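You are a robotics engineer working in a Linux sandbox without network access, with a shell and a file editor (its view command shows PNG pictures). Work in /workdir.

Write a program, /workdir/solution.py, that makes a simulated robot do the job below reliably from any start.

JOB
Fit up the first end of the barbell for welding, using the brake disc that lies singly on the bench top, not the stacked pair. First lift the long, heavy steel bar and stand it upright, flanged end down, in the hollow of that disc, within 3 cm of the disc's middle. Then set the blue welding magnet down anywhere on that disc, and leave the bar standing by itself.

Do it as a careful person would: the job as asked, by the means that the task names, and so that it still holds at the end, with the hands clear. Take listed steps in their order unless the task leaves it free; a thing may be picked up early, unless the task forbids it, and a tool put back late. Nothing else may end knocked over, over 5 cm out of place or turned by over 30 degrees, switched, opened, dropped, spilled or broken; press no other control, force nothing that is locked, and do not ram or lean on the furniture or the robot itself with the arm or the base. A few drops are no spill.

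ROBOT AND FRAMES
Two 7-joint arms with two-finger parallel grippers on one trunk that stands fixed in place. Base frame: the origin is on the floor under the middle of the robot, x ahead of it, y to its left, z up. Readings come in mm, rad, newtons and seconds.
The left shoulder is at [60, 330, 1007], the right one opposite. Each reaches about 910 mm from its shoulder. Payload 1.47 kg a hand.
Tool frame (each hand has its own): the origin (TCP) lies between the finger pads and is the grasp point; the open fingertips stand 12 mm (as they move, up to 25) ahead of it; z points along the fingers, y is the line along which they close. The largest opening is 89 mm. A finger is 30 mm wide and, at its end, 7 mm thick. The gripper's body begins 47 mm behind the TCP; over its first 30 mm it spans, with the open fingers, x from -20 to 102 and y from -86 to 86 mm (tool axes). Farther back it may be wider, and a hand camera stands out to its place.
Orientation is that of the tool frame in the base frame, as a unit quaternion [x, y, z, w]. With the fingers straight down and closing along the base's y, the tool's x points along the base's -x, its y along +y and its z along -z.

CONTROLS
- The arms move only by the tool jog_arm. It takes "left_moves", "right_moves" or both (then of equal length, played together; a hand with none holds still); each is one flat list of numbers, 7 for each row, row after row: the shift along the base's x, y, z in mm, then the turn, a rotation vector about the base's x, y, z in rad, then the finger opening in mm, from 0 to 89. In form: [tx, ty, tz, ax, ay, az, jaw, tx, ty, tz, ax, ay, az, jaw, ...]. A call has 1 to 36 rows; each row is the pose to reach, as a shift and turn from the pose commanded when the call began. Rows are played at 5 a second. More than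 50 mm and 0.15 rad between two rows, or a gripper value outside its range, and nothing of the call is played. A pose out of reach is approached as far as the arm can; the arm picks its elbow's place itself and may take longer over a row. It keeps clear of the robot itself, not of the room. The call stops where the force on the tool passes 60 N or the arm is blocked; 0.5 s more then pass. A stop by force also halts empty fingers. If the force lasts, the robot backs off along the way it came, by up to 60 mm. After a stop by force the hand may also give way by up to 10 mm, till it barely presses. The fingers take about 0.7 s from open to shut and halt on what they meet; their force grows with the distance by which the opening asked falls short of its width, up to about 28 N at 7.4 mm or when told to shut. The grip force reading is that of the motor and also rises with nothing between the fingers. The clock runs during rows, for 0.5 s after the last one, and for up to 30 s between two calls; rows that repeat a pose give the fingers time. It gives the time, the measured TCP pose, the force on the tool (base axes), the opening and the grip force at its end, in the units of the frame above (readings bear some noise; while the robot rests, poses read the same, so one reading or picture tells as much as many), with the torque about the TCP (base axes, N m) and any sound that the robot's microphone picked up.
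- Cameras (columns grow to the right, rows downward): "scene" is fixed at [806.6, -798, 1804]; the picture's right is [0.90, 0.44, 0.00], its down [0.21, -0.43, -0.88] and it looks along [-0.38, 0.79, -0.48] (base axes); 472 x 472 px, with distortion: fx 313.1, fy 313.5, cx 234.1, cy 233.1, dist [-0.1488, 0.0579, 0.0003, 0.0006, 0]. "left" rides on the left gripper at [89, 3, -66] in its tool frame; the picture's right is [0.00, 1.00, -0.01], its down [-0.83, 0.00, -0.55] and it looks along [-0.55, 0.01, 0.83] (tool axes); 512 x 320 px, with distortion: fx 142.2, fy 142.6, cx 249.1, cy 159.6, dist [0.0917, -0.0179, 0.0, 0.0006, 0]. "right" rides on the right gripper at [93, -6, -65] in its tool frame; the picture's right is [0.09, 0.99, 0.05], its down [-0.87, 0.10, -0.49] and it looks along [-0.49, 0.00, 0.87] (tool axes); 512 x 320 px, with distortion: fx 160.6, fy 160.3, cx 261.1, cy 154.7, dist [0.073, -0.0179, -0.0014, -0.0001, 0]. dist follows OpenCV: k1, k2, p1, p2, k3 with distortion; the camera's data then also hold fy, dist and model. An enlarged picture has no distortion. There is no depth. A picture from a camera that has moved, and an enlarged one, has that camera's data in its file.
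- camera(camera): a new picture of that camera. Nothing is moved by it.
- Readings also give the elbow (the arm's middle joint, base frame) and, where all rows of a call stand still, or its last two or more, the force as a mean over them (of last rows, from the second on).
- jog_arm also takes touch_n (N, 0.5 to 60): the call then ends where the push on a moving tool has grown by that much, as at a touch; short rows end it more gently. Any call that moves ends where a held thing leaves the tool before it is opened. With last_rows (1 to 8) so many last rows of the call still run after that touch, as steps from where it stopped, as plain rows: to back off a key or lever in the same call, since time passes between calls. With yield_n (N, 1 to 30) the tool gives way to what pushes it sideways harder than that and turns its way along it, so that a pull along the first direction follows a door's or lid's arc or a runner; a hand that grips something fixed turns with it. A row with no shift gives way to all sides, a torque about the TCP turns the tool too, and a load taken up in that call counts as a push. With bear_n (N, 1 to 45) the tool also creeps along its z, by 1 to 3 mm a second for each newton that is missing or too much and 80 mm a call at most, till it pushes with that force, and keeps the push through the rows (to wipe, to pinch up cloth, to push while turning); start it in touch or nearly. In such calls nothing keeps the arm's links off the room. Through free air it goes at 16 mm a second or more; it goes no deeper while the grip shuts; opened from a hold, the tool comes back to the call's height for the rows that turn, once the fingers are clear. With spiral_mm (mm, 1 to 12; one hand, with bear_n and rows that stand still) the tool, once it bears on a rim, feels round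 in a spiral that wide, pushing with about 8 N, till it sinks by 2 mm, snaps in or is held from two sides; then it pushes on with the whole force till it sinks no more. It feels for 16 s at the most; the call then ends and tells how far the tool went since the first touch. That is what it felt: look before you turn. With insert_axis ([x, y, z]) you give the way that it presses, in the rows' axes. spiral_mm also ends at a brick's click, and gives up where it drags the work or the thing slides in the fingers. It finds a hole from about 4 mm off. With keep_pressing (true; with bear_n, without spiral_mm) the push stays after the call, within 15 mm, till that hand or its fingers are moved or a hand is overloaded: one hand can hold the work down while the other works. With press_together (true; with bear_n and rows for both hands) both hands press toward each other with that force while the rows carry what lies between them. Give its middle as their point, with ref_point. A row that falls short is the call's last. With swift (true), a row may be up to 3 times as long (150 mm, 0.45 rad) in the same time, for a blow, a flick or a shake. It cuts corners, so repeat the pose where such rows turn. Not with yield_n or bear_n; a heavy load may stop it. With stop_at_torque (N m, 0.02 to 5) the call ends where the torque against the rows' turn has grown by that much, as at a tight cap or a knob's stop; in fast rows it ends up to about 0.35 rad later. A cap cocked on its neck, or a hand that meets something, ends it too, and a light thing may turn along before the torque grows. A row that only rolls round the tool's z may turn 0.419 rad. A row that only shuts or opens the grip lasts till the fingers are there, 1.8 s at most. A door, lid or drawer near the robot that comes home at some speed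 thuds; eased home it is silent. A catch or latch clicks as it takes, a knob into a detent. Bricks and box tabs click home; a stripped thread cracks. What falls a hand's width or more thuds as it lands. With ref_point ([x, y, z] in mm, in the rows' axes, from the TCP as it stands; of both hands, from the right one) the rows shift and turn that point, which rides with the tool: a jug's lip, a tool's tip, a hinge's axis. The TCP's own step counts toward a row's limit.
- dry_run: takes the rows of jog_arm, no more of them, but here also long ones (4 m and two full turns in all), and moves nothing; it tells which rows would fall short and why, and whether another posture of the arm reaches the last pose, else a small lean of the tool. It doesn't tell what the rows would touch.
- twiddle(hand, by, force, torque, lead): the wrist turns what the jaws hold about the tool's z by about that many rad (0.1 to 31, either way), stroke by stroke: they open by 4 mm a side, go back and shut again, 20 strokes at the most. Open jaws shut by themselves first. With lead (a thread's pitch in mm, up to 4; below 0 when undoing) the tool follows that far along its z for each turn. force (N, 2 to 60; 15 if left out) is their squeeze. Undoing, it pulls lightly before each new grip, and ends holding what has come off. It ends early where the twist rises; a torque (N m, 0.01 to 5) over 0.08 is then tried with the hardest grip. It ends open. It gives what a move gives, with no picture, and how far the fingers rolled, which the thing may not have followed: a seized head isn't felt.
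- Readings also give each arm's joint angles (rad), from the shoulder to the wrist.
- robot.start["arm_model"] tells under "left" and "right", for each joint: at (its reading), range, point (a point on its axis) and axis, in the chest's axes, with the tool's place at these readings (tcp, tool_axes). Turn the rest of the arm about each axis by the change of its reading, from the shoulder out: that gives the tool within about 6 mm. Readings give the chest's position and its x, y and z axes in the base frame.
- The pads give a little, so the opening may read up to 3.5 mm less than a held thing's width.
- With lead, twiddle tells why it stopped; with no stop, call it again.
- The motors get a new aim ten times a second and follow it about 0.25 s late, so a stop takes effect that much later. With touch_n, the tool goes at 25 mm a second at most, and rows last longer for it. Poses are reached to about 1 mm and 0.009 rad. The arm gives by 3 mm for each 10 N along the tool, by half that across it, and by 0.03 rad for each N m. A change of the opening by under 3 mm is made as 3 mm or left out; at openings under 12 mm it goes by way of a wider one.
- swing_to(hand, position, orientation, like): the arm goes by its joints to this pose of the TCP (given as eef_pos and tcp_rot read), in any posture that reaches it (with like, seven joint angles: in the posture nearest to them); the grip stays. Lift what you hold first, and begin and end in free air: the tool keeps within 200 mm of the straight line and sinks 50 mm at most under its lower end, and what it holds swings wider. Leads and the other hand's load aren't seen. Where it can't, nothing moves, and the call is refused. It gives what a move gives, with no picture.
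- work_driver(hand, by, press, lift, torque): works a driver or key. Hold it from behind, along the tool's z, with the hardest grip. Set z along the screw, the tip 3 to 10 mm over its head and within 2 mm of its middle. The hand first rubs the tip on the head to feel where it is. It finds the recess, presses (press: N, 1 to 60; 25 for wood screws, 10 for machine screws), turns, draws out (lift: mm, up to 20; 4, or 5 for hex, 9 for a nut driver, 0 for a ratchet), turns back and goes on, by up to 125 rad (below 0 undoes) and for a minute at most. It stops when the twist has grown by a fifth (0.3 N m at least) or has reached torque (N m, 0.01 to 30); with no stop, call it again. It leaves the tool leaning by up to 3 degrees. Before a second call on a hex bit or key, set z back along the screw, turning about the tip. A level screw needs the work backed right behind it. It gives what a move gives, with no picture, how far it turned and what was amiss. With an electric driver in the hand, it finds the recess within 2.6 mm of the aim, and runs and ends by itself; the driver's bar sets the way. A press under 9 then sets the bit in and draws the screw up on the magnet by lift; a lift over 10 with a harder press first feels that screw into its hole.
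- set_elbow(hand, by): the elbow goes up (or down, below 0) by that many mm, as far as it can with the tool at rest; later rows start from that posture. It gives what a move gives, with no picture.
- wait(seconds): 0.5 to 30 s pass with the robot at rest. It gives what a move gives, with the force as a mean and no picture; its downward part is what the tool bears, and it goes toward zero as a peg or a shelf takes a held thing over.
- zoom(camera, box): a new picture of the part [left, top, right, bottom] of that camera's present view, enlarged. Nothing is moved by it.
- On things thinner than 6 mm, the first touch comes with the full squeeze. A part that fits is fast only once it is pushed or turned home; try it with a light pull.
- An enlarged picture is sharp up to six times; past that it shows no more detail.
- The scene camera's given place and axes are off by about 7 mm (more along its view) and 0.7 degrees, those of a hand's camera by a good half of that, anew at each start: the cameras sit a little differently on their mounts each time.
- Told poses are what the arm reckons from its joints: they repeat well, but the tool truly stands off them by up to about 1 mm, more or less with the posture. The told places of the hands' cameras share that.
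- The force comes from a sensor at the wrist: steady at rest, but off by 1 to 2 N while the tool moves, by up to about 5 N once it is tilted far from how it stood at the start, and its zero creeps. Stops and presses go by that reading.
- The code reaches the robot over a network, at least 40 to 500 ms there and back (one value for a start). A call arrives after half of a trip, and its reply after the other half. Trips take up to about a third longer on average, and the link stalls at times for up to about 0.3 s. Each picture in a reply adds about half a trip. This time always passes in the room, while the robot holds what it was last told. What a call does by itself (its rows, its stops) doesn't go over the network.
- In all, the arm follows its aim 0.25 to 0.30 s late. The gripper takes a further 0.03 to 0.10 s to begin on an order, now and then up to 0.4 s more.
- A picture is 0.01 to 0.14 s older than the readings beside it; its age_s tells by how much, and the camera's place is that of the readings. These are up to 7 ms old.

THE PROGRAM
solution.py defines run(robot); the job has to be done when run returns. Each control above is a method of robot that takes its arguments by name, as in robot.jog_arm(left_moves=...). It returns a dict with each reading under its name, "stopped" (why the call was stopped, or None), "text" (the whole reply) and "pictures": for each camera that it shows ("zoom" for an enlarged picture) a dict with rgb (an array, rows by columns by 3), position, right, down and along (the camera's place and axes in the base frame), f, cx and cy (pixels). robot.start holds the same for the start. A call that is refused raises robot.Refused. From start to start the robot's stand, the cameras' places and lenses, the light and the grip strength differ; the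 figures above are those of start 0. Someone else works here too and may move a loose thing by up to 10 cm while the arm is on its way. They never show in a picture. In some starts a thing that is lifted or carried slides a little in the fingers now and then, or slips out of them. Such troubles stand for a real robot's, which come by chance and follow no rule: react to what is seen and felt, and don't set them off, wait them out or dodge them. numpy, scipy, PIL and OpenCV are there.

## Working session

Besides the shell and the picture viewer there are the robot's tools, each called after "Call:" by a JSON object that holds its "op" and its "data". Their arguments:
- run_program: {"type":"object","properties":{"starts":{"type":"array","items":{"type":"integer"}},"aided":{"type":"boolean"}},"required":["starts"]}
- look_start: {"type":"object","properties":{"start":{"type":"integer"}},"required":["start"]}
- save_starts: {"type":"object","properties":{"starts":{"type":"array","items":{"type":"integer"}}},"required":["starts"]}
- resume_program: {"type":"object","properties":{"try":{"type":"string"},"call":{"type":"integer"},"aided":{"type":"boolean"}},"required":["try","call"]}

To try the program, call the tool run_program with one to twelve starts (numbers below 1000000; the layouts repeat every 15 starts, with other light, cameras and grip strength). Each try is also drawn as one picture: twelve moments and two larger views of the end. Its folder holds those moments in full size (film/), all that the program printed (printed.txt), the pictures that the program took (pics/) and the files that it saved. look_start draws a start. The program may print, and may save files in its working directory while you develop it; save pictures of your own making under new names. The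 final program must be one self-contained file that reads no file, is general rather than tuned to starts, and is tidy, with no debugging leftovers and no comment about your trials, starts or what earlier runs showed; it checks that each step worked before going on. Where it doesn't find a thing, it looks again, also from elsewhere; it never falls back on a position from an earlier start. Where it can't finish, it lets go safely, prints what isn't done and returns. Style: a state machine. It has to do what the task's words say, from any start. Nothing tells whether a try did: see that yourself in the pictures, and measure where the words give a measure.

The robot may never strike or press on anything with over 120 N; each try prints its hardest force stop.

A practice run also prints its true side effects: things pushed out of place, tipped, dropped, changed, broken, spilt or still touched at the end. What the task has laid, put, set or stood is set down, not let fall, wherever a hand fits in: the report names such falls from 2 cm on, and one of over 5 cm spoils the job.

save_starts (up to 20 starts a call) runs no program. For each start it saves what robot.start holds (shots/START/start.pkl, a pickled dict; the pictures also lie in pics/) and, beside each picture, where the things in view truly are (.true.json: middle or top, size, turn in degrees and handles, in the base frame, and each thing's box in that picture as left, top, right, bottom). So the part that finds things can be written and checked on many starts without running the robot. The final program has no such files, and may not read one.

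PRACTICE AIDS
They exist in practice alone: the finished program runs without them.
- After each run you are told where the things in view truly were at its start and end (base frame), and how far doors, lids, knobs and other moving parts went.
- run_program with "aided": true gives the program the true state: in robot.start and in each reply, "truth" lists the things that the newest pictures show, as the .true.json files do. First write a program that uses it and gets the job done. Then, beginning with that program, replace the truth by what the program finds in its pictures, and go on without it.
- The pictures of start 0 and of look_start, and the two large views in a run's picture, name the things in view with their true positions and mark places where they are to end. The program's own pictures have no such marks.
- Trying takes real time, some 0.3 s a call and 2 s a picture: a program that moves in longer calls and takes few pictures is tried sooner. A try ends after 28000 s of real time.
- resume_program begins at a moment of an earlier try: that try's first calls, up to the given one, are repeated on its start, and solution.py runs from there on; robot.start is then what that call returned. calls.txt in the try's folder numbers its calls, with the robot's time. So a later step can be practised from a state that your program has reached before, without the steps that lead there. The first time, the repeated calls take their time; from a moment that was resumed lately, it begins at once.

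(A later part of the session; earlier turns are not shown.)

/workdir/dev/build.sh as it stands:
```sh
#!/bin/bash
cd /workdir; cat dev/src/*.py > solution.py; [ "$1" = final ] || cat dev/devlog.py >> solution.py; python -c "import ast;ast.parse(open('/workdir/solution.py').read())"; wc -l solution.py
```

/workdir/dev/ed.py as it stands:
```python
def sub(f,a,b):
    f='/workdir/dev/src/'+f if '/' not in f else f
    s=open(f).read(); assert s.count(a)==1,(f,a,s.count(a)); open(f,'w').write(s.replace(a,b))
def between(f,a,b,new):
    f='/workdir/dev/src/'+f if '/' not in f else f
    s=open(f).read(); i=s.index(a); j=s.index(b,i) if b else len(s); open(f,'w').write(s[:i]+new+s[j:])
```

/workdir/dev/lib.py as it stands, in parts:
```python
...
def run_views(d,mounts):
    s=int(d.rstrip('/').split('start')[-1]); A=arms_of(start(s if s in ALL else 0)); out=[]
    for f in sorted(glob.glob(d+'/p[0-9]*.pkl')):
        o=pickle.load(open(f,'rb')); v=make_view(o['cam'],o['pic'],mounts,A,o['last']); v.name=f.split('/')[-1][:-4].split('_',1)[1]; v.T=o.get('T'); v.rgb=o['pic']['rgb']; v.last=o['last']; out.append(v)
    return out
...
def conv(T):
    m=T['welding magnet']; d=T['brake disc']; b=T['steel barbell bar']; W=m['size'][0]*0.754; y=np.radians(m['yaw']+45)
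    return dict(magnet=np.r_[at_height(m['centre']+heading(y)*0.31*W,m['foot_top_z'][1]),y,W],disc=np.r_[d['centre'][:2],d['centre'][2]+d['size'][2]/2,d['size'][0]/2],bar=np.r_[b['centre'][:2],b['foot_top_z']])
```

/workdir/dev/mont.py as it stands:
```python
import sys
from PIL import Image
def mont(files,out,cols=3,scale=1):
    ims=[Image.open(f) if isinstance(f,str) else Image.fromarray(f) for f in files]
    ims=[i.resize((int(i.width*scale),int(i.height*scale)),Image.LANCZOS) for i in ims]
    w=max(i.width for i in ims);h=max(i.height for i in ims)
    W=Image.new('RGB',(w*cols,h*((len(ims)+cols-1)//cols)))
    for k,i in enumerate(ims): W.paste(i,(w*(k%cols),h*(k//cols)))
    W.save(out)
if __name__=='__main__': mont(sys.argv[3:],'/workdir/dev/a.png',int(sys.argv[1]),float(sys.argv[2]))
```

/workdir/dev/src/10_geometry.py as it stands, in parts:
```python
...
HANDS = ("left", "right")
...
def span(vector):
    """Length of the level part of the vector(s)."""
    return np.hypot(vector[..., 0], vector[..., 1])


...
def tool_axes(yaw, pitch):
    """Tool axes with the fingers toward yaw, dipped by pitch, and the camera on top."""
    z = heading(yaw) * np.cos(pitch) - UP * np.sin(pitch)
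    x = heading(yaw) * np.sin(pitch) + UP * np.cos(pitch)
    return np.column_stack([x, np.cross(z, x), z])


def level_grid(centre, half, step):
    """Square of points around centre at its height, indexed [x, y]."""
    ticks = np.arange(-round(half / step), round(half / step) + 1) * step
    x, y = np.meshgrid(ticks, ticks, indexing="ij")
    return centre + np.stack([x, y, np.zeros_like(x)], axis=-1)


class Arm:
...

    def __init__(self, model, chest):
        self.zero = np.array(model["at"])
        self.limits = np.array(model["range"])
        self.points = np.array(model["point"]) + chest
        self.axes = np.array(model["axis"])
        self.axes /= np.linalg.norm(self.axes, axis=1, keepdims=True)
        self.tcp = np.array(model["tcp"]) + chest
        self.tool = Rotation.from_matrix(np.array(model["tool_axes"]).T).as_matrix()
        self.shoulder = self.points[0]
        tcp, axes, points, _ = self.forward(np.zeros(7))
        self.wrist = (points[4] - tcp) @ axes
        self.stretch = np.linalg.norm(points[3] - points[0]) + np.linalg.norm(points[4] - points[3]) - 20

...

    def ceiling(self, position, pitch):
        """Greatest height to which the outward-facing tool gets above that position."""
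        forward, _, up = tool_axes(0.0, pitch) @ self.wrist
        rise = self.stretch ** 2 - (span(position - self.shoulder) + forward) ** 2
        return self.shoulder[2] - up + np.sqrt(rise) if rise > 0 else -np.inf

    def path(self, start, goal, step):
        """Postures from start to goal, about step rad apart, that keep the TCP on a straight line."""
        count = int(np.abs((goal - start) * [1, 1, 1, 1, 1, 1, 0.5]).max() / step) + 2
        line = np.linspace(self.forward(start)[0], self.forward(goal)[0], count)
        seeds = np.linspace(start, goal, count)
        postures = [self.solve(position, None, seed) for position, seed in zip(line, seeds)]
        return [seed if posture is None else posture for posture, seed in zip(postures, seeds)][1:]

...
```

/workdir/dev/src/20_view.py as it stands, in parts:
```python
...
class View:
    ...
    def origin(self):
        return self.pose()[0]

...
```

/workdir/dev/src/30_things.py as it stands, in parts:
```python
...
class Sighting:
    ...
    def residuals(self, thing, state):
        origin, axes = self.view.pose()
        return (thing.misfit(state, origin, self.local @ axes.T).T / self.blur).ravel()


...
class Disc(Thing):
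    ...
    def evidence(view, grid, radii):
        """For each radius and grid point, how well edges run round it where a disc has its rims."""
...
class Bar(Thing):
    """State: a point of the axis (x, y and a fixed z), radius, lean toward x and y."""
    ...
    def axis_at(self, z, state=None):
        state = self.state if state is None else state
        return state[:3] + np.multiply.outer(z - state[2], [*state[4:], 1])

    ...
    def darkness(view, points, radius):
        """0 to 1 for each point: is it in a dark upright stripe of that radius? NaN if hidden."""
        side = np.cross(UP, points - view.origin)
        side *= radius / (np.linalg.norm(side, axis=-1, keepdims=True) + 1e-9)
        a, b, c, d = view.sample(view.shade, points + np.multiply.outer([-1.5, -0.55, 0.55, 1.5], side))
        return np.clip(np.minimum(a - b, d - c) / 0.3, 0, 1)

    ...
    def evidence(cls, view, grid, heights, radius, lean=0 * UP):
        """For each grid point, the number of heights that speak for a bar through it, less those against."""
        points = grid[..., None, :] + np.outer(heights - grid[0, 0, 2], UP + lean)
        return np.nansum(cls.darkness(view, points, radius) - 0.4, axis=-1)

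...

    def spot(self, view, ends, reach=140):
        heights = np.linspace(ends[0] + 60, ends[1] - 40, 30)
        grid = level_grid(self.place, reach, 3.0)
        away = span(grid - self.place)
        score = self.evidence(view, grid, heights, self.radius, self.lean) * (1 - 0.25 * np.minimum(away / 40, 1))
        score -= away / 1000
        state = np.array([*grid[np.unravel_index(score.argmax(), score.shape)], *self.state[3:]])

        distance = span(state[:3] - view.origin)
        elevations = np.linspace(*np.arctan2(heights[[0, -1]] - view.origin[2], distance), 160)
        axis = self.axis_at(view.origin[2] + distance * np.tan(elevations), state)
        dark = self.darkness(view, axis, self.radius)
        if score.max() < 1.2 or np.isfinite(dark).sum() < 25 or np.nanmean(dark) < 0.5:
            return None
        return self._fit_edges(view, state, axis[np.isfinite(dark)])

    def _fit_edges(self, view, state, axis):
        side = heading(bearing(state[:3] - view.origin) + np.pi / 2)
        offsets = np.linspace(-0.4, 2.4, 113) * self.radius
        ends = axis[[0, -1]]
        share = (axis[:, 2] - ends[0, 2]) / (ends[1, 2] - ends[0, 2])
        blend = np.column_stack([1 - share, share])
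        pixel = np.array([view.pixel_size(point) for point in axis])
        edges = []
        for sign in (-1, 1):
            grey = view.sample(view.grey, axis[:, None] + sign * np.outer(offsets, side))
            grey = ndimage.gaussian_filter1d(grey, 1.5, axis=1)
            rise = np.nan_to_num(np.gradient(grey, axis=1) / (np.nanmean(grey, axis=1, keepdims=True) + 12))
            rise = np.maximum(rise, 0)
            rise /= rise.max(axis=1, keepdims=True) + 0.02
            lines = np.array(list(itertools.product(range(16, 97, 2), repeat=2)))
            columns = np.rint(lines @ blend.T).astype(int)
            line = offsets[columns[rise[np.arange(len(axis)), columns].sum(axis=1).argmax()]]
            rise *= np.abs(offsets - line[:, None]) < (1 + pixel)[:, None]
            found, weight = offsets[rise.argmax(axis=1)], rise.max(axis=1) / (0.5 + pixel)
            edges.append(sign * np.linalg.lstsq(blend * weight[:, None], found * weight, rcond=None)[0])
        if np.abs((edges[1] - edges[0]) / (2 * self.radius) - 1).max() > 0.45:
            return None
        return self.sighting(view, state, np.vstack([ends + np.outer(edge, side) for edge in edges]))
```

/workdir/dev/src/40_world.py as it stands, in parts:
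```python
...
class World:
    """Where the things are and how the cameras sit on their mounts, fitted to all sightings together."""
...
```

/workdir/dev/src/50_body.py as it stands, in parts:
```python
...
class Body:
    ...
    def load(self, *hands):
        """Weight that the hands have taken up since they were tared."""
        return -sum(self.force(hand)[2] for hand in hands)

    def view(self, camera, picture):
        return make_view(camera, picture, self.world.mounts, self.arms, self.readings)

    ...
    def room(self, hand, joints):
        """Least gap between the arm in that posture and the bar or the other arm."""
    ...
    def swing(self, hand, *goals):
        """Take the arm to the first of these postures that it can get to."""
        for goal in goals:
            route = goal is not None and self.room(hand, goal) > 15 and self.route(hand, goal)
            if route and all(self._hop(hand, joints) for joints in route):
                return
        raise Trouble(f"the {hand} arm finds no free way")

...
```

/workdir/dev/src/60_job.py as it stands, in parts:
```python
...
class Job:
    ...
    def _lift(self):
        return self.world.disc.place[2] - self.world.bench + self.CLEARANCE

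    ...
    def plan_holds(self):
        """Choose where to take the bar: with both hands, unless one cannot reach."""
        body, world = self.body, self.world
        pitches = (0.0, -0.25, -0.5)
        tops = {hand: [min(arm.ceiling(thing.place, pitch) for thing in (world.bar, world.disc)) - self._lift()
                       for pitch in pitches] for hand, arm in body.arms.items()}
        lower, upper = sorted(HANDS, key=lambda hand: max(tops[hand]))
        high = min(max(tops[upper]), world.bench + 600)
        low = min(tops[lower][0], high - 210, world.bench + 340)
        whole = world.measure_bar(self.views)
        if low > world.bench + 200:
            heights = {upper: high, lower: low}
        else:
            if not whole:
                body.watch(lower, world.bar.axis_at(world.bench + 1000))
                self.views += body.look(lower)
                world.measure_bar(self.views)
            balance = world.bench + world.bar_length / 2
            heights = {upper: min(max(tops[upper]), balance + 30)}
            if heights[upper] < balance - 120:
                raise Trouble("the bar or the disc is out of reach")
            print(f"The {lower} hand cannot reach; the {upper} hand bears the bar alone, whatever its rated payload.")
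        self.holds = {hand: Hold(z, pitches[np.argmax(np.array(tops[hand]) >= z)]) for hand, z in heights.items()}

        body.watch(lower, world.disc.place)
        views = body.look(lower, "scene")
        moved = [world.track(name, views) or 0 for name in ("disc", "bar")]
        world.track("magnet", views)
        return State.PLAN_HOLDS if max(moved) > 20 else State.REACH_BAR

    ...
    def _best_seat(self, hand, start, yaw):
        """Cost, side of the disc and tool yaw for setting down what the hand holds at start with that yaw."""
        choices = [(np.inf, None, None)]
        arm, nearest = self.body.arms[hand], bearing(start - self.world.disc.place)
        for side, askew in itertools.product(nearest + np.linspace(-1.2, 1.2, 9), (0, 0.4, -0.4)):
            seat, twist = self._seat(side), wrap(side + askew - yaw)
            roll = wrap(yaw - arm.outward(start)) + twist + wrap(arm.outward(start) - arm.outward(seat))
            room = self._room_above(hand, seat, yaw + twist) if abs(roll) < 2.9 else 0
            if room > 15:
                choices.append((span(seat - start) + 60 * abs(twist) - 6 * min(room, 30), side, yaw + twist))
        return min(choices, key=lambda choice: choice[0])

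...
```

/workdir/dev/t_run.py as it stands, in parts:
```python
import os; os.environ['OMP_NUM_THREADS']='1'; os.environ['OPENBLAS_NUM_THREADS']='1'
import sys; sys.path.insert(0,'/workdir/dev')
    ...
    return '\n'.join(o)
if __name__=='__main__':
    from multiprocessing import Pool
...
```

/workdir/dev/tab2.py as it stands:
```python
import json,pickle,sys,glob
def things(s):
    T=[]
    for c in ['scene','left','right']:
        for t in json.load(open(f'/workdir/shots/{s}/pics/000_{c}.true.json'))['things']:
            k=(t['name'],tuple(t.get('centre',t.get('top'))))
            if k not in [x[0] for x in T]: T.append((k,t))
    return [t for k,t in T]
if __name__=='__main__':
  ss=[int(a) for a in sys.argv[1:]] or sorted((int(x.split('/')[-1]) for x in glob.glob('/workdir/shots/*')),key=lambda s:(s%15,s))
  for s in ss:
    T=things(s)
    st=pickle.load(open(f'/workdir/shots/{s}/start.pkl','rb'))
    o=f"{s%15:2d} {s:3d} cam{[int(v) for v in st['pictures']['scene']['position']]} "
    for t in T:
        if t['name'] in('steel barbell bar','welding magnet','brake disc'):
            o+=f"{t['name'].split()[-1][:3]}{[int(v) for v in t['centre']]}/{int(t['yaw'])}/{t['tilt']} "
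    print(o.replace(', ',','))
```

```bash
cd /workdir; python - <<'E'
import sys; sys.path.insert(0,'dev')
from ed import *
between('10_geometry.py',"    def ceiling(","    def path(",'''    def heights(self, distance, pitch):
        """Least and greatest height of the outward-facing tool at that distance from the shoulder."""
        forward, _, up = tool_axes(0.0, pitch) @ self.wrist
        rise = np.square([self.FOLDED, self.stretch]) - (distance + forward) ** 2
        return np.where(rise > 0, self.shoulder[2] - up + np.sqrt(np.abs(rise)), 0)

''')
sub('10_geometry.py',"    def __init__(self, model, chest):","    FOLDED = 230        # least distance from the shoulder to the wrist\n\n    def __init__(self, model, chest):")
sub('10_geometry.py',"float)\n\n    FOLDED","float)\n    FOLDED")
between('60_job.py',"        tops = {hand:","        whole =",'''        floors, tops = {}, {}
        for hand, arm in body.arms.items():
            near, far = sorted(span(thing.place - arm.shoulder) for thing in (world.bar, world.disc))
            floors[hand] = max(arm.heights(near - self.STAND_OFF, 0.0)[0], world.bench + 340)
            tops[hand] = [arm.heights(far, pitch)[1] - self._lift() for pitch in pitches]
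        lower, upper = sorted(HANDS, key=lambda hand: floors[hand] + max(tops[hand]))
''')
sub('60_job.py',"""        if low > world.bench + 200:""","""        high = min(max(tops[upper]), floors[lower] + 260, world.bench + world.bar_length - 120)
        low = min(tops[lower][0], floors[lower], high - 210)
        if low > world.bench + 200:""")
sub('60_job.py',"abs(roll) < 2.9","abs(roll) < 3.1")
sub('50_body.py',"self.room(hand, goal) > 15 and","self.room(hand, goal) > 25 and")
E
python dev/t_plan.py 2 5 7 8 9 10 11 13 12 14| grep -v -e ready -e park | cut -c1-130; bash dev/build.sh
```

```text
2
   {'left': (624, -0.25), 'right': (364, 0.0)}
   watch 2 315 [ 0.25 -1.06 -0.    1.98  0.    1.09 -0.  ] [ 0.54 -1.16 -0.    2.82 -0.    0.31 -0.  ]
   standoff 4 134 [ 0.29 -0.98 -0.    2.27 -0.    0.03  0.  ] [ 0.86 -0.32 -0.    2.47 -0.   -0.57 -0.  ]
   watch 4 152 [ 0.43 -0.02  0.21  1.58 -0.07 -0.24  0.08] [ 0.54 -1.17 -0.    2.84 -0.    0.28 -0.  ]
   mag right 6 169 [ 0.   -1.06 -0.    1.98  0.    1.09 -0.  ] [ 0.22 -0.37 -0.    1.95  0.    1.56  2.68]
   -2.46 [26.25 -2.12 -2.12] 23.323630072663363 0.3997633457183838
5
   {'right': (469, -0.25), 'left': (259, 0.0)}
   watch 2 83 [ 0.64 -0.48 -0.    2.27  0.    0.17 -0.  ] [ 0.25 -1.06 -0.    1.98  0.    1.09 -0.  ]
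   standoff 5 74 [ 0.31 -0.93 -0.    2.94  0.   -0.43 -0.  ] [ 0.76 -0.22 -0.    2.02 -0.   -0.48  0.  ]
   watch 4 83 [ 0.64 -0.48 -0.    2.28  0.    0.14 -0.  ] [ 0.6  -0.02 -0.22  1.8   0.01 -0.47 -0.01]
   mag right 6 202 [-0.   -1.06 -0.    1.98  0.    1.09 -0.  ] [-0.04  0.06 -0.    1.29  0.    1.8   2.31]
   -2.36 [-10.5   -2.01  -2.41] 35.929254103406876 0.5393345355987549
7
   {'left': (654, 0.0), 'right': (394, 0.0)}
   watch 2 309 [ 0.25 -1.06 -0.    1.98 -0.    1.09 -0.  ] [ 0.68 -0.83  0.    2.8  -0.    0.07  0.  ]
   standoff 4 134 [ 0.08 -1.26 -0.    2.42  0.    0.41 -0.  ] [ 0.97  0.05  0.    2.37  0.   -0.84 -0.  ]
   watch 4 153 [ 0.49 -0.33  0.03  1.97  0.07 -0.07 -0.06] [ 0.68 -0.83  0.    2.82 -0.    0.03  0.  ]
   mag right 6 170 [-0.   -1.06 -0.    1.98 -0.    1.09 -0.  ] [ 0.43 -0.19  0.    2.13 -0.    1.21  2.77]
   -2.34 [24.53 -2.   -2.  ] 23.71764171162998 0.5222189426422119
8
   {'left': (618, 0.0), 'right': (358, 0.0)}
   watch 2 314 [ 0.25 -1.06  0.    1.98 -0.    1.09  0.  ] [ 0.64 -0.79 -0.    2.79  0.    0.03 -0.  ]
   standoff 4 134 [ 0.1  -1.26  0.    2.51 -0.    0.32  0.  ] [ 0.95  0.1  -0.    2.39 -0.   -0.92  0.  ]
   watch 4 153 [ 0.51 -0.25  0.01  1.97  0.02 -0.15 -0.02] [ 0.64 -0.78 -0.    2.8   0.   -0.01 -0.  ]
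   mag right 7 177 [ 0.   -1.06  0.    1.98 -0.    1.09  0.  ] [ 0.35 -0.15 -0.    2.05  0.    1.24  2.67]
   -2.32 [15.69 -1.97 -1.97] 26.081894016810452 0.45722293853759766
9
   {'left': (600, 0.0), 'right': (340, 0.0)}
   watch 2 307 [ 0.25 -1.05 -0.    1.98 -0.    1.09 -0.  ] [ 0.68 -1.09 -0.    2.74 -0.    0.32  0.  ]
   standoff 3 121 [ 0.13 -1.08 -0.    2.09 -0.    0.56 -0.  ] [ 0.96 -0.17  0.    2.33  0.   -0.59  0.  ]
   watch 4 152 [ 0.46 -0.3   0.12  1.69  0.14  0.18 -0.1 ] [ 0.68 -1.09 -0.    2.75 -0.    0.29  0.  ]
   mag left 6 60 [ 1.02  0.5   0.    1.01  0.    1.63 -1.44] [ 0.   -1.06  0.    1.98 -0.    1.09  0.  ]
   -2.46 [-3.57 -2.12 -2.52] 26.444374994945903 0.35657739639282227
10
   {'left': (688, 0.0), 'right': (428, 0.0)}
   watch 2 306 [ 0.25 -1.06 -0.    1.98  0.    1.09 -0.  ] [ 0.49 -0.95 -0.    2.87  0.    0.12 -0.  ]
   standoff 4 134 [ 0.28 -0.89 -0.    2.19  0.    0.28 -0.  ] [ 0.8  -0.17 -0.    2.45 -0.   -0.71 -0.  ]
   watch 4 152 [ 0.39  0.05  0.24  1.45 -0.05  0.07  0.04] [ 0.49 -0.96 -0.    2.88  0.    0.08 -0.  ]
   mag right 6 171 [-0.   -1.06 -0.    1.98  0.    1.09 -0.  ] [ 0.17 -0.23 -0.    2.13 -0.    1.24  2.62]
   -2.44 [16.24 -2.4  -2.4 ] 23.322808074701967 0.3373136520385742
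11
   {'left': (600, 0.0), 'right': (340, 0.0)}
   watch 3 286 [ 0.25 -1.06  0.    1.98  0.    1.09  0.  ] [ 0.71 -0.61 -0.    2.72 -0.   -0.14  0.  ]
   standoff 4 134 [-0.08 -1.16  0.    2.37 -0.    0.37  0.  ] [ 1.    0.22 -0.    2.1  -0.   -0.74  0.  ]
   watch 4 153 [ 0.38 -0.31  0.05  1.92  0.1  -0.04 -0.08] [ 0.71 -0.61 -0.    2.73 -0.   -0.18  0.  ]
   mag right 7 193 [ 0.   -1.06  0.    1.98  0.    1.09  0.  ] [ 0.46 -0.13 -0.    1.87  0.    1.4   2.82]
   -2.36 [ 0.95 -2.01 -2.01] 32.78551173865952 0.49303603172302246
13
   {'left': (749, 0.0), 'right': (489, 0.0)}
   watch 2 313 [ 0.25 -1.06  0.    1.98 -0.    1.09  0.  ] [ 0.61 -1.19  0.    2.94 -0.    0.3   0.  ]
   standoff 3 134 [ 0.26 -1.05  0.    2.06 -0.    0.56  0.  ] [ 0.93 -0.35  0.    2.48  0.   -0.56  0.  ]
   watch 4 153 [ 0.49 -0.18  0.15  1.56  0.1   0.19 -0.07] [ 0.61 -1.2   0.    2.95 -0.    0.27  0.  ]
   mag right 6 167 [ 0.   -1.06  0.    1.98 -0.    1.09  0.  ] [ 0.3  -0.4   0.    2.32  0.    1.22  2.69]
   -2.39 [32.38 -2.05 -2.05] 22.157427860272293 0.5188291072845459
12
The right hand cannot reach; the left hand bears the bar alone, whatever its rated payload.
   {'left': (582, -0.5)}
   watch 8 113 [ 0.25 -1.06  0.    1.98 -0.    1.09  0.  ] [ 0.78 -0.   -0.    1.83 -0.    0.14  0.  ]
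   standoff 3 133 [-0.38 -0.58 -0.    2.14 -0.   -0.49  0.  ] [ 0.78 -0.   -0.    1.83 -0.    0.14  0.  ]
   watch 2 67 [-0.3   0.13  0.46  1.47  0.07 -0.52 -0.15] [ 0.78 -0.01 -0.    1.84 -0.    0.11  0.  ]
   mag left 6 151 [ 0.55  0.52  0.    1.02  0.    1.61 -1.71] [ 0.   -1.06  0.    1.98 -0.    1.09  0.  ]
   -2.25 [-8.23 -1.91 -2.31] 37.497709441815914 1.3391127586364746
14
1385 solution.pyTraceback (most recent call last):
  File "/workdir/dev/t_plan.py", line 19, in <module>
    rep('ready'); j.plan_holds(); print('  ',{h:(round(x.z-w.bench),x.pitch) for h,x in j.holds.items()}); rep('watch')
                  ~~~~~~~~~~~~^^
  File "/workdir/dev/src/60_job.py", line 124, in plan_holds
    body.watch(lower, world.bar.axis_at(world.bench + 1000))
    ~~~~~~~~~~^^^^^^^^^^^^^^^^^^^^^^^^^^^^^^^^^^^^^^^^^^^^^^
  File "/workdir/dev/src/50_body.py", line 148, in watch
    self.swing(hand, *postures)
    ~~~~~~~~~~^^^^^^^^^^^^^^^^^
  File "/workdir/dev/src/50_body.py", line 127, in swing
    raise Trouble(f"the {hand} arm finds no free way")
lib.Trouble: the right arm finds no free way
```

Call:
{"op": "run_program", "data": {"starts": [0,13], "aided": true}}

```text
start 0: the program ran to its end; ended at 179 s after 111 calls; force stops 0; side effects: none; picture: runs/011_start0/film.png
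truly, at the start (base frame, mm): steel barbell bar middle [550.0, 232.0, 1329.0], turned -84.0 degrees; rusty disc hub top [625.0, 3.0, 854.0], turned -96.0 degrees; welding magnet middle [531.0, -211.0, 855.0], turned -84.0 degrees; brake disc middle [625.0, 3.0, 870.0], turned -84.0 degrees; welding gauntlet middle [456.0, 399.0, 861.0]
truly, at the end (base frame, mm): steel barbell bar middle [625.0, 5.0, 1335.0], turned -105.0 degrees; rusty disc hub top [625.0, 3.0, 854.0], turned -96.0 degrees; welding magnet middle [579.0, -70.0, 898.0], turned -86.0 degrees; brake disc middle [625.0, 3.0, 870.0], turned -84.0 degrees
truly, parts that move: front hinge leaf turns from 0 (shut) to 180 (open) degrees: -0 at the start, -0 to -0 on the way, -0 at the end; thumb screw turns from 0 (shut) to 720 (open) degrees: 0 at the start, 0 to 0 on the way, 0 at the end; back hinge leaf turns from 0 (shut) to 180 (open) degrees: -0 at the start, -0 to -0 on the way, -0 at the end; top drawer slides from 0 (shut) to 355 (open) mm: 45.6 at the start, 45.6 to 45.6 on the way, 45.6 at the end
Done: the bar stands 2 mm from the disc's middle, the magnet lies on the disc.
su plho reba grba liba caba loba plba reba fima rema grma plma fima in

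start 13: the program ran to its end; ended at 104 s after 85 calls; force stops 0; side effects: bar is still touched; picture: runs/011_start13/film.png
truly, at the start (base frame, mm): steel barbell bar middle [473.0, 220.0, 1213.0], turned -92.0 degrees; rusty disc hub top [513.0, -14.0, 778.0], turned -104.0 degrees; welding magnet middle [390.0, -210.0, 779.0], turned -92.0 degrees; brake disc middle [513.0, -14.0, 792.0], turned -92.0 degrees
truly, at the end (base frame, mm): steel barbell bar middle [465.0, 245.0, 1214.0], turned -95.0 degrees; rusty disc hub top [513.0, -14.0, 778.0], turned -104.0 degrees; welding magnet middle [390.0, -210.0, 779.0], turned -92.0 degrees; brake disc middle [513.0, -14.0, 792.0], turned -92.0 degrees; square tube insert middle [809.0, 168.0, 1038.0], turned -67.0 degrees; clamping knob middle [817.0, 140.0, 1036.0], turned -92.0 degrees
truly, parts that move: thumb screw turns from 0 (shut) to 720 (open) degrees: 0 at the start, 0 to 0 on the way, 0 at the end; front hinge leaf turns from 0 (shut) to 180 (open) degrees: -0 at the start, -0 to -0 on the way, -0 at the end
Stopped, as the bar finds no footing. Not done: stand the bar in the disc; set the magnet on the disc.
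The hands stay where they are, as the bar finds no footing.
su plho reba grba liba caba loba loba
```

```bash
cd /workdir; grep -v swing runs/011_start0/log.txt | cut -c1-230; echo; sed -n '/== grip_bar/,$p' runs/011_start13/log.txt | head -24 | cut -c1-260
```

```text
== survey pic 0
1 jog_a 2s |l 260 330 1347 F 0.5 -0.1 -0.5 T 0.02 0.06 0.00 w88.8 |r 260 -330 1347 F -0.1 0.2 0.0 T -0.02 -0.02 0.00 w88.8  
    find_magnet p2 True  magnet[srllr/5] 545.3 -226.7 872.3 -38.6 64.1 c3 1s
    find_all p2 []  bar[sllr/4] 551.2 234.8 1309.1 13.4 0.0 0.0 disc[srllr/5] 626.5 7.1 896.9 118.0 -0.0 0.0 magnet[srllr/5] 548.1 -222.2 869.2 -38.7 64.4 c10 5s
    track p5 4.2  bar[lrs/7] 547.5 232.7 1309.1 13.4 0.0 0.0 c11 1s
    track p5 2.1  disc[srl/8] 621.7 5.1 894.6 117.8 -0.0 0.0 c15 0s
    track p5 0.7  magnet[srl/8] 544.2 -224.0 866.1 -38.4 64.3 c17 0s
    find_all p5 []  bar[sllrlrs/7] 546.8 232.4 1309.1 13.4 0.0 0.0 disc[srllrsrl/8] 621.8 4.7 893.7 117.9 -0.0 0.0 magnet[srllrsrl/8] 544.2 -224.0 866.1 -38.4 64.3 c17 0s
== plan_holds pic 5
    track p7 0.9  disc[rs/10] 621.2 4.1 893.2 117.6 -0.0 0.0 c19 0s
    track p7 0.0  bar[s/8] 546.7 232.3 1309.1 13.4 0.0 0.0 c19 0s
    track p7 0.0  magnet[s/9] 544.4 -224.1 865.4 -38.4 64.3 c19 0s
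{'left': Hold(z=np.float64(1452.9088661829442), pitch=0.0), 'right': Hold(z=np.float64(1192.9088661829442), pitch=0.0)} len 950 bench 852.224818199851
== reach_bar pic 7
    track p9 2.3  bar[rl/10] 548.8 231.7 1309.1 13.5 0.0 0.0 c20 0s
24 jog_a 34s |l 456 250 1453 F -4.6 -2.9 1.8 T 0.06 0.26 0.55 w88.8 |r 486 161 1192 F 0.0 0.7 -1.7 T 0.21 -0.17 -0.05 w88.8  
    track p11 0.2  bar[rl/12] 548.7 231.6 1309.1 13.6 0.0 0.0 c21 0s
27 jog_a 36s |l 505 241 1452 F -4.6 -3.4 1.9 T 0.07 0.26 0.65 w88.8 |r 519 197 1194 F -0.2 0.8 -1.6 T 0.20 -0.17 -0.09 w88.8  
    track p13 0.2  bar[r/13] 548.8 231.6 1309.1 13.6 0.0 0.0 c21 0s
30 jog_a 39s |l 549 232 1453 F -4.5 -3.0 1.7 T 0.05 0.24 0.57 w88.8 |r 548 231 1192 F -0.1 0.8 -1.7 T 0.21 -0.17 -0.08 w88.8 disc2(734 473 913 891 -19 180) 
== grip_bar pic 13
31 wait 40s |l 549 232 1453 F -4.5 -3.0 1.8 T 0.05 0.25 0.57 w88.8 |r 548 231 1192 F -0.2 0.7 -1.7 T 0.20 -0.17 -0.08 w88.8  
32 jog_a 42s |l 549 232 1453 F 0.0 0.0 0.0 T 0.01 0.01 0.00 w39.5 |r 548 231 1192 F 0.1 0.0 0.1 T 0.00 0.01 0.01 w39.2  
33 jog_a 43s |l 549 232 1453 F -0.9 1.1 0.0 T -0.04 0.05 -0.04 w27.5 |r 549 230 1192 F 0.8 -1.8 -0.1 T 0.03 -0.03 0.04 w27.2  
== lift_bar pic 13
34 jog_a 44s |l 549 232 1464 F -0.4 1.3 -9.8 T 0.16 0.02 -0.08 w27.5 |r 549 232 1204 F 0.1 -1.5 -9.4 T 0.22 -0.04 0.12 w27.2 bar(550 232 1340 859 0 0) 
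35 jog_a 48s |l 549 232 1534 F -0.9 0.4 -10.0 T 0.13 0.24 0.04 w27.5 |r 550 231 1274 F 1.5 -0.2 -9.1 T 0.04 0.09 -0.03 w27.2 bar(550 232 1410 929 0 0) 
== carry_bar pic 13
    track p14 0.2  disc[s/11] 622.4 4.0 891.6 117.6 -0.0 0.0 c22 0s
37 dry every row is in reach
38 jog_a 53s |l 567 175 1534 F -0.5 1.0 -9.0 T 0.15 0.11 -0.02 w27.5 |r 567 175 1274 F 0.3 -1.1 -9.8 T 0.23 -0.04 0.12 w27.2 bar(568 175 1410 929 0 0) 
39 jog_a 56s |l 586 118 1534 F -0.1 1.1 -9.3 T 0.17 -0.15 0.01 w27.5 |r 586 117 1274 F -0.3 -1.2 -9.3 T 0.19 0.07 0.14 w27.2 bar(587 119 1409 929 0 0) 
40 jog_a 60s |l 604 61 1534 F -0.8 0.8 -9.0 T 0.11 -0.01 0.01 w27.5 |r 604 60 1274 F 0.2 -1.2 -9.8 T 0.20 -0.04 0.21 w27.2 bar(605 61 1410 929 0 0) 
    track p15 0.1  disc[s/12] 622.5 4.1 891.5 117.7 -0.0 0.0 c22 0s
42 dry every row is in reach
43 jog_a 63s |l 613 33 1534 F -0.6 1.7 -8.9 T 0.23 -0.08 0.08 w27.5 |r 613 32 1273 F -0.2 -1.8 -9.8 T 0.27 0.00 0.17 w27.2 bar(615 33 1409 928 0 0) 
44 jog_a 66s |l 623 4 1534 F -1.2 0.6 -9.0 T 0.25 0.11 0.45 w27.5 |r 622 3 1274 F 0.6 -0.8 -9.8 T 0.06 -0.04 -0.19 w27.2 bar(624 4 1409 929 0 0) 
== lower_bar pic 15
45 jog_a 69s |l 623 3 1493 F -0.6 0.5 -13.0 T 0.14 -0.12 0.31 w27.5 |r 622 3 1238 F 0.2 -1.5 -6.8 T 0.36 -0.03 -0.02 w27.2 bar(624 4 1368 887 0 0) stopped in row 12 (right hand): TOUCH; the commanded pose now lies on the row's lin
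46 wait 70s |l 624 4 1492 F -1.0 0.8 -12.2 T 0.20 0.03 0.39 w27.5 |r 623 3 1237 F 0.2 -1.1 -6.2 T 0.11 -0.05 -0.16 w27.2  
47 jog_a 72s |l 623 4 1471 F -0.4 0.5 -11.9 T 0.12 -0.09 0.39 w27.5 |r 623 4 1216 F -0.8 -0.7 -6.2 T 0.12 -0.07 -0.13 w27.2 bar(624 4 1346 866 0 0) 
48 wait 73s |l 623 4 1471 F -0.7 0.4 -11.2 T 0.17 0.03 0.34 w27.5 |r 623 4 1216 F -0.1 -1.1 -7.3 T 0.06 -0.10 -0.07 w27.2  
49 jog_a 76s |l 623 4 1460 F -0.2 -0.1 -8.4 T 0.04 -0.17 0.38 w27.5 |r 622 4 1205 F 0.4 0.1 -3.5 T 0.15 -0.23 -0.05 w27.2 bar(624 4 1335 854 0 0) stopped in row 12 (right hand): TOUCH; the commanded pose now lies on the row's line
50 wait 78s |l 623 4 1460 F -0.2 0.2 -8.2 T 0.11 -0.03 0.12 w27.5 |r 622 4 1205 F -0.4 -0.6 -3.7 T 0.09 -0.04 0.21 w27.2  
51 jog_a 79s |l 622 4 1460 F 0.2 0.2 -5.8 T 0.12 -0.06 0.11 w27.5 |r 622 4 1205 F -0.9 -0.6 -2.0 T -0.02 0.09 0.19 w27.2 bar(623 4 1335 854 0 0) 
52 wait 80s |l 622 4 1461 F 1.2 0.4 -2.4 T 0.23 -0.05 0.19 w27.2 |r 622 4 1205 F -2.2 0.3 -0.7 T 0.19 0.08 0.07 w27.2  
== plumb_bar pic 15
53 jog_a 83s |r 623 3 1204 F 0.1 0.1 -0.2 T -0.04 -0.08 -0.02 w88.8  
54 jog_a 86s |r 484 -78 1202 F 0.3 0.0 0.1 T -0.05 -0.05 0.01 w88.8  
    track p18 0.2  disc[rs/14] 622.3 4.1 891.4 117.5 0.0 0.0 c23 0s
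    gauge_bar p18 True  bar[rs/2] 621.6 3.9 1460.7 13.6 -0.3 -0.1 c23 1s
== release_bar pic 18
60 jog_a 94s |l 624 4 1459 F -0.8 -0.4 -0.1 T 0.09 -0.03 0.28 w32.0 bar(625 5 1335 854 0 0) 
61 jog_a 96s |l 624 4 1459 F -0.9 -0.2 0.1 T 0.11 -0.01 0.27 w41.2  
62 jog_a 98s |l 624 4 1459 F -0.8 -0.2 0.1 T 0.11 -0.01 0.26 w88.8  
    gauge_bar p21 True  bar[lrs/3] 623.3 5.3 1459.1 13.6 -0.1 0.0 c23 1s
66 jog_a 103s |l 484 84 1458 F -0.7 -0.5 0.4 T 0.14 0.06 0.28 w88.8  
== find_magnet pic 21
    track p24 0.0  magnet[sl/11] 545.8 -224.0 863.1 -38.4 64.4 c24 0s
== reach_magnet pic 24
    track p25 1.2  magnet[r/12] 547.0 -224.0 861.4 -38.4 64.1 c25 0s
83 jog_a 140s |r 547 -225 958 F 0.2 -0.5 1.8 T -0.22 0.17 0.08 w88.8  
    track p26 0.0  magnet[r/13] 547.0 -223.9 861.4 -38.3 64.1 c25 0s
85 jog_a 143s |r 547 -224 898 F 0.2 -0.5 2.1 T -0.21 0.17 0.09 w88.8  
    track p27 0.2  magnet[r/14] 546.8 -223.9 861.9 -38.4 63.8 c26 0s
87 jog_a 145s |r 547 -224 881 F 0.2 -0.5 1.9 T -0.21 0.17 0.09 w88.8  
== grip_magnet pic 27
88 jog_a 149s |r 547 -224 861 F -0.1 -0.1 3.0 T -0.26 0.17 0.08 w88.8  stopped in row 13 (right hand): TOUCH; the commanded pose now lies on the row's line, as far along as the tool got
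89 jog_a 150s |r 547 -223 870 F 0.0 -0.8 1.8 T -0.18 0.15 0.08 w88.8  
90 wait 151s |r 547 -223 870 F 0.1 -0.7 1.8 T -0.19 0.16 0.08 w88.8  
91 jog_a 153s |r 547 -223 870 F 0.4 0.5 -0.2 T -0.10 -0.05 0.02 w63.2 mag(531 -211 855 848 -83 90) 
92 jog_a 155s |r 547 -224 880 F 0.3 0.1 -2.6 T -0.03 0.03 0.00 w63.2 mag(531 -211 865 858 -84 90) 
== place_magnet pic 27
94 pic mag(531 -211 864 858 -84 90)
    track p29 0.1  disc[s/15] 623.6 4.2 889.5 117.6 0.0 0.0 c27 0s
95 jog_a 157s |r 546 -224 926 F 0.2 0.3 -2.4 T -0.06 0.02 0.01 w63.2 mag(531 -211 910 903 -84 90) 
96 jog_a 161s |r 594 -84 926 F 0.0 0.4 -2.1 T -0.06 -0.02 0.00 w63.2 mag(579 -71 904 897 -86 90) 
97 jog_a 162s |r 595 -83 919 F 0.1 0.2 -2.2 T -0.03 -0.01 0.00 w63.2 bar(623 2 1335 854 0 0) mag(579 -70 898 891 -86 90) 
98 jog_a 163s |r 595 -83 919 F 0.1 0.3 -1.9 T -0.04 -0.04 0.00 w63.2 bar(624 4 1335 854 0 0) stopped in row 3 (right hand): TOUCH; the commanded pose now lies on the row's line, as far along as the tool got
99 jog_a 164s |r 595 -83 919 F -0.1 0.2 0.2 T -0.04 -0.01 0.00 w88.8 bar(626 6 1335 854 0 0) 
100 jog_a 166s |r 594 -84 998 F -0.1 0.1 -0.2 T -0.02 -0.01 0.00 w88.8 bar(625 5 1335 854 0 0) 
101 jog_a 168s |r 571 -150 1048 F -0.5 0.2 0.0 T -0.02 -0.07 0.00 w88.8  
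== find_magnet pic 29
    track p32 0.9  magnet[rsl/3] 594.9 -83.7 904.7 -41.0 63.9 c28 0s
== inspect pic 32
    track p35 0.1  disc[sr/17] 623.7 4.3 889.6 117.9 0.0 0.0 c29 0s
    track p35 0.1  bar[srl/6] 624.5 4.8 1459.1 13.6 -0.1 0.0 c30 1s

== grip_bar pic 13
29 wait 34s |l 473 221 1520 F -0.1 -0.2 0.0 T -0.01 0.01 0.05 w88.7 |r 473 221 1261 F 2.0 1.4 0.1 T -0.06 0.05 0.09 w88.7  
30 jog_a 36s |l 473 221 1520 F 0.0 0.0 0.0 T 0.00 0.00 -0.01 w39.1 |r 473 221 1261 F 0.2 0.0 0.1 T 0.00 0.00 0.01 w39.1  
31 jog_a 36s |l 472 221 1520 F -0.8 0.0 1.0 T 0.15 0.58 0.14 w26.8 |r 473 220 1260 F 0.7 -0.6 0.8 T -0.45 0.19 -0.04 w27.2 bar(473 221 1213 772 0 0) 
== lift_bar pic 13
32 jog_a 38s |l 471 221 1536 F -0.1 1.9 2.7 T -0.01 -0.03 -0.01 w27.2 |r 474 221 1261 F 0.4 -2.0 -19.4 T 0.42 -0.14 0.04 w27.2 bar(473 222 1214 772 0 0) 
33 jog_a 41s |l 476 220 1593 F -3.2 0.2 -22.9 T 0.00 0.53 -0.05 w27.2 |r 473 219 1348 F 2.8 -0.7 4.6 T 0.14 0.25 0.05 w27.2 bar(471 219 1271 829 0 2) 
== carry_bar pic 13
    track p14 0.1  disc[s/11] 513.4 -12.9 807.2 118.3 -0.0 -0.0 c15 0s
35 dry every row is in reach
36 jog_a 43s |l 478 217 1594 F -0.4 0.5 -13.5 T -0.09 -0.05 0.05 w27.2 |r 475 216 1346 F 0.7 -1.5 -4.8 T 0.22 0.10 0.02 w27.2 bar(472 216 1269 827 0 2) stopped in row 2 (left hand): TOUCH; the commanded pose now lies on the row's line, as far along as the tool
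37 jog_a 45s |l 472 248 1594 F -1.5 0.6 -11.1 T 0.12 0.22 -0.21 w26.8 |r 469 246 1347 F 1.7 0.1 -7.2 T 0.11 0.19 0.17 w27.2 bar(467 245 1269 827 0 2) 
== lower_bar pic 14
38 jog_a 49s |l 472 248 1540 F -0.8 0.6 -8.7 T 0.09 0.10 -0.23 w26.8 |r 468 246 1292 F 0.6 -0.8 -9.8 T 0.12 0.24 0.19 w27.2 bar(465 245 1216 773 0 2) 
39 wait 50s |l 472 248 1540 F -1.1 0.8 -8.2 T -0.01 0.23 -0.20 w26.8 |r 468 246 1292 F 1.4 -1.0 -10.4 T 0.20 0.13 0.17 w27.2 bar(465 245 1215 773 0 2) 
40 jog_a 52s |l 472 247 1538 F -0.7 0.4 -9.3 T -0.25 -0.19 0.25 w26.8 |r 468 246 1292 F 1.4 -0.4 -5.9 T 0.22 0.10 -0.29 w27.2 bar(466 245 1214 772 0 2) stopped in row 4 (left hand): TOUCH; the commanded pose now lies on the row's line, as far along as the tool
41 wait 53s |l 472 247 1539 F -0.5 -0.3 -12.5 T -0.11 -0.60 0.14 w26.8 |r 468 246 1292 F 0.8 0.2 -4.7 T 0.00 0.51 -0.14 w27.2  
42 jog_a 54s |l 472 247 1539 F -0.2 0.2 -12.1 T -0.12 -0.57 0.14 w26.8 |r 468 245 1292 F -0.3 -0.1 -3.2 T 0.00 0.48 -0.22 w27.2  stopped in row 3 (left hand): TOUCH; the commanded pose now lies on the row's line, as far along as the tool got
43 wait 55s |l 472 248 1538 F -1.0 0.9 -11.7 T 0.13 0.10 -0.05 w26.8 |r 469 246 1292 F 0.3 -0.5 -3.9 T 0.08 0.25 -0.01 w27.2  
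44 jog_a 56s |l 472 246 1539 F -1.7 1.1 -10.6 T 0.05 0.52 -0.17 w26.8 |r 469 245 1292 F 1.9 -1.6 -3.7 T 0.22 -0.21 0.17 w27.2  stopped in row 3 (left hand): TOUCH; the commanded pose now lies on the row's line, as far along as the tool got
45 wait 58s |l 472 247 1538 F -1.3 0.1 -13.2 T -0.01 -0.60 0.04 w26.8 |r 469 246 1292 F 1.5 -0.2 -2.8 T -0.08 0.59 -0.05 w27.2  
46 jog_a 59s |l 471 247 1539 F -0.4 0.1 -11.3 T -0.14 -0.17 0.49 w26.8 |r 468 246 1292 F 0.5 0.4 -3.2 T 0.43 0.18 -0.46 w27.2  stopped in row 4 (left hand): TOUCH; the commanded pose now lies on the row's line, as far along as the tool got
47 wait 60s |l 472 247 1539 F -0.9 -0.2 -12.0 T -0.16 -0.25 0.48 w26.8 |r 468 246 1292 F 1.3 0.3 -3.0 T 0.36 0.22 -0.46 w27.2  
48 jog_a 61s |l 471 247 1539 F -1.4 1.6 -11.6 T 0.11 0.09 -0.57 w26.8 |r 468 246 1292 F 2.2 -2.5 -2.2 T -0.01 0.23 0.58 w27.2  stopped in row 4 (left hand): TOUCH; the commanded pose now lies on the row's line, as far along as the tool got
```

```bash
cd /workdir; cat > dev/pm.py <<'E'
import sys,glob,pickle
sys.path.insert(0,'/workdir/dev')
from mont import mont
d=sys.argv[1]
fs=[sorted(glob.glob(f'{d}/p{int(n):03d}_*.pkl'))[0] for n in sys.argv[3:]]
mont([pickle.load(open(f,'rb'))['pic']['rgb'] for f in fs],'/workdir/dev/a.png',int(sys.argv[2]))
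E
sed -i "s|s=int(d.rstrip('/').split('start')\[-1\]); A=arms_of(start(s if s in ALL else 0))|s=int(d.rstrip('/').split('start')[-1]); A=arms_of(start(s) if s in ALL else pickle.load(open(d+'/start.pkl','rb')))|" dev/lib.py
python dev/pm.py runs/011_start0 3 3 4 6 12 16 17 25 28 31
```

```text
(no output)
```

View /workdir/dev/a.png

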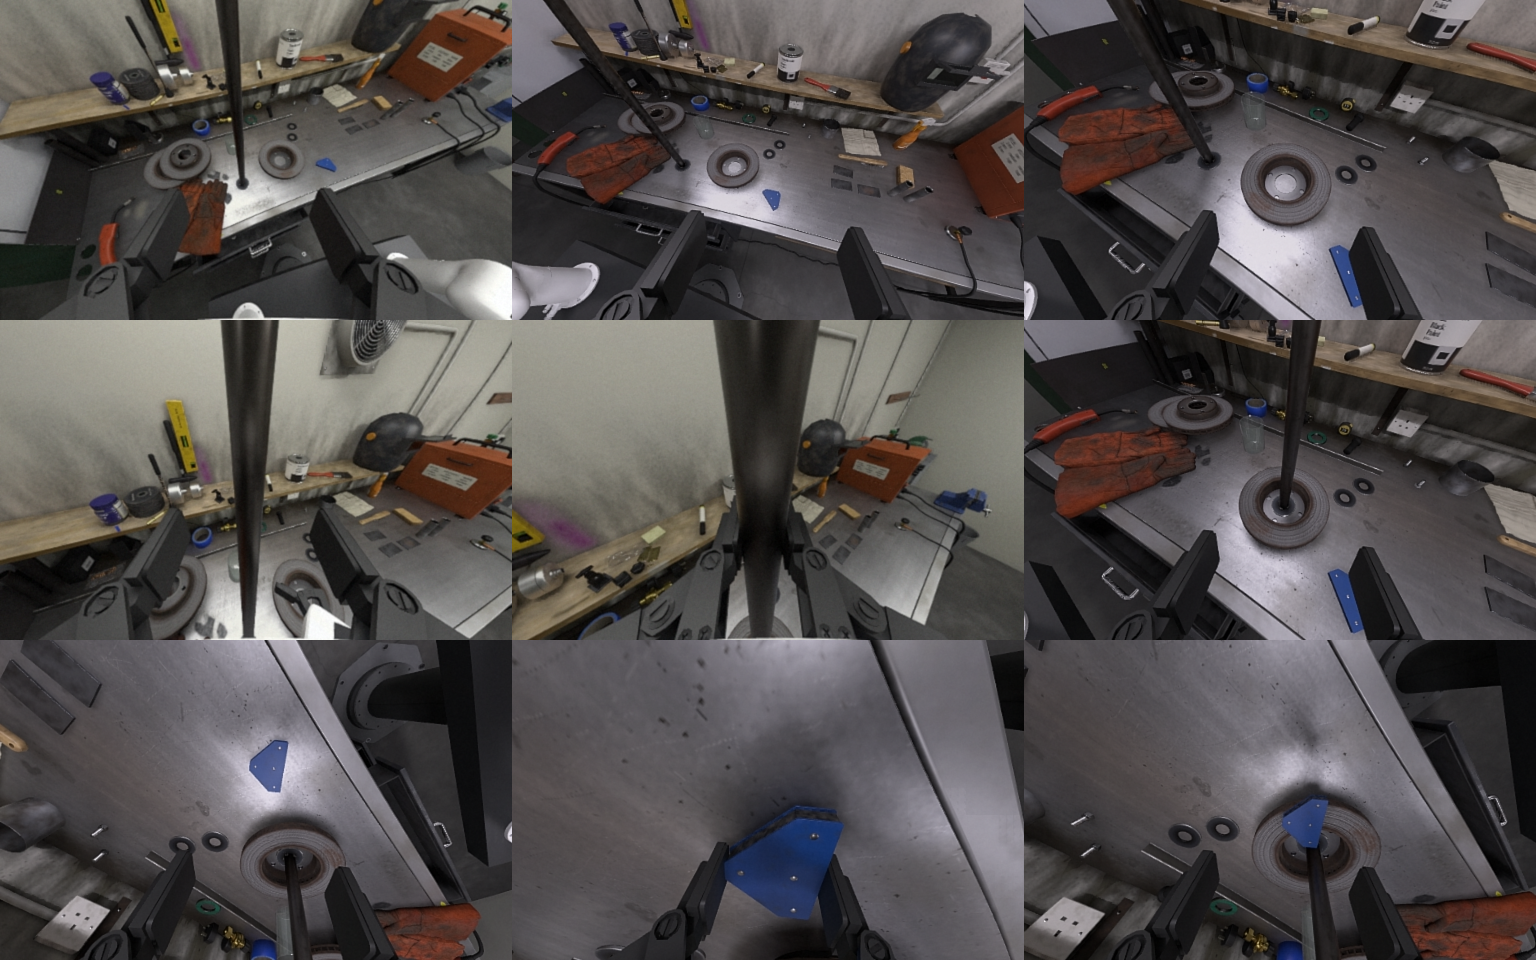

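```bash
cd /workdir; python - <<'E'
import sys; sys.path.insert(0,'dev')
from ed import *
between('30_things.py',"    def spot(self, view, ends","    def _fit_edges",'''    def _shown(self, view, state, ends, count):
        """Points of the axis between ends that the view shows, evenly spread over the picture."""
        distance = span(self.axis_at(view.origin[2], state) - view.origin)
        elevations = np.linspace(*np.arctan2(np.add(ends, (60, -40)) - view.origin[2], distance), count)
        axis = self.axis_at(view.origin[2] + distance * np.tan(elevations), state)
        return axis[np.isfinite(self.darkness(view, axis, self.radius))]

    def spot(self, view, ends, reach=140):
        heights = self._shown(view, self.state, ends, 50)[:, 2]
        if len(heights) < 8:
            heights = np.linspace(ends[0] + 60, ends[1] - 40, 30)
        grid = level_grid(self.place, reach, 3.0)
        away = span(grid - self.place)
        score = self.evidence(view, grid, heights, self.radius, self.lean) * (1 - 0.4 * np.minimum(away / 30, 1))
        score -= away / 1000
        state = np.array([*grid[np.unravel_index(score.argmax(), score.shape)], *self.state[3:]])
        axis = self._shown(view, state, ends, 160)
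        if score.max() < 1.2 or len(axis) < 25 or self.darkness(view, axis, self.radius).mean() < 0.5:
            return None
        return self._fit_edges(view, state, axis)

''')
E
cat > dev/t_bar.py <<'E'
import os; os.environ['OMP_NUM_THREADS']='1'; os.environ['OPENBLAS_NUM_THREADS']='1'
import sys; sys.path.insert(0,'/workdir/dev')
from lib import *
def one(d):
    w=World(); o=d[5:]+': '
    for i,v in enumerate(run_views(d,w.mounts)):
        b=v.T.get('steel barbell bar')
        if not b or b['tilt']>0: continue
        r=b['size'][0]*0.2
        bar=Bar([*b['centre'],r,0,0],Bar.UNKNOWN); ends=b['foot_top_z']
        n=len(bar._shown(v,bar.state,ends,160))
        s=bar.spot(v,ends)
        if s is None: o+=f' {i+1}{v.camera[0]}:'+('-' if n<25 else f'MISS{n}')
        else:
            e=np.abs(s.residuals(bar,bar.state)*s.blur).max(); dist=span(v.origin-bar.place)
            o+=f' {i+1}{v.camera[0]}:{e:.0f}'+('!!' if e>8+0.03*np.linalg.norm(s.local,axis=1).max() else '')
    return o
if __name__=='__main__':
    from multiprocessing import Pool
    for o in Pool(2).imap(one,sys.argv[1:]): print(o)
E
python dev/t_bar.py runs/009* runs/010* runs/011*
```

```text
009_start0:  1l:3 2r:10 3l:10 4r:- 5l:4 6r:8 7r:3 8l:6 9r:3 10l:7 11r:3 18l:9 19r:5 20l:6 21r:2 22s:1 23r:- 24r:- 25r:- 26r:- 27r:- 28r:- 29r:- 30s:1 31r:3
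009_start11:  1l:6 2r:- 3l:2 4r:- 5l:3 6r:- 7r:5 8l:2 9r:4 10l:2 11r:4 12l:2 13r:3 14s:12 18l:2 19r:3 20l:3 21r:4 22s:10 23r:- 24r:- 25r:- 26r:- 27r:- 28r:- 29r:- 30s:10 31r:-
009_start13:  1l:4 2r:1 3l:1 4r:- 5l:4 6r:3 7r:3 8l:4 9r:3 10l:4 11r:4 12l:6 13r:4 14s:2 15l:4 16r:4 17s:4 18l:4 19r:5 20l:4 21r:4 22s:4 23r:- 24r:- 25r:- 26r:- 27r:- 28r:- 29r:- 30s:4 31r:-
010_start12:  1l:- 2r:- 3l:10 4r:- 5l:4 6r:4 7l:3 8l:2 9r:4 10s:17
010_start14:  1l:- 2r:- 3l:2 4r:- 5l:2 6r:1 7l:2 8l:2 9r:1
010_start16:  1l:4 2r:- 3l:2 4r:- 5l:6 6r:- 7r:5 8l:5 9r:3 10l:4 11r:4 12r:4 13s:8 14r:3 15s:8 16l:4 17r:3 18l:5 19r:3 20s:8
010_start28:  1l:3 2r:15 3l:- 4r:- 5l:3 6r:4 7r:11 8l:2 9r:10 10l:1 11r:8 12r:6 13s:19 14r:7 15s:16 16l:1 17r:8 18l:2 19r:8 20s:18
010_start29:  1l:- 2r:- 3l:2 4r:- 5l:2 6r:5 7l:1 8l:2
010_start5:  1l:- 2r:- 3l:- 4r:- 5l:1 6r:- 7r:5 8l:1 9r:3 10l:1 11r:4
011_start0:  1l:3 2r:11 3l:3 4r:12 5s:2 6r:MISS55 7s:2 8l:4 9r:3 10l:5 11r:3 12l:6 13r:2 14s:1 15s:2 16l:8 17r:16 18s:3 19l:7 20r:17 21s:2 22l:5 23r:17 24s:2 25r:4 26r:- 27r:- 28r:- 29s:2 30l:5 31r:4 32s:1 33l:5 34r:11 35s:1
011_start13:  1l:4 2r:1 3l:3 4r:7 5s:3 6r:6 7s:2 8l:4 9r:2 10l:3 11r:3 12l:3 13r:3
```

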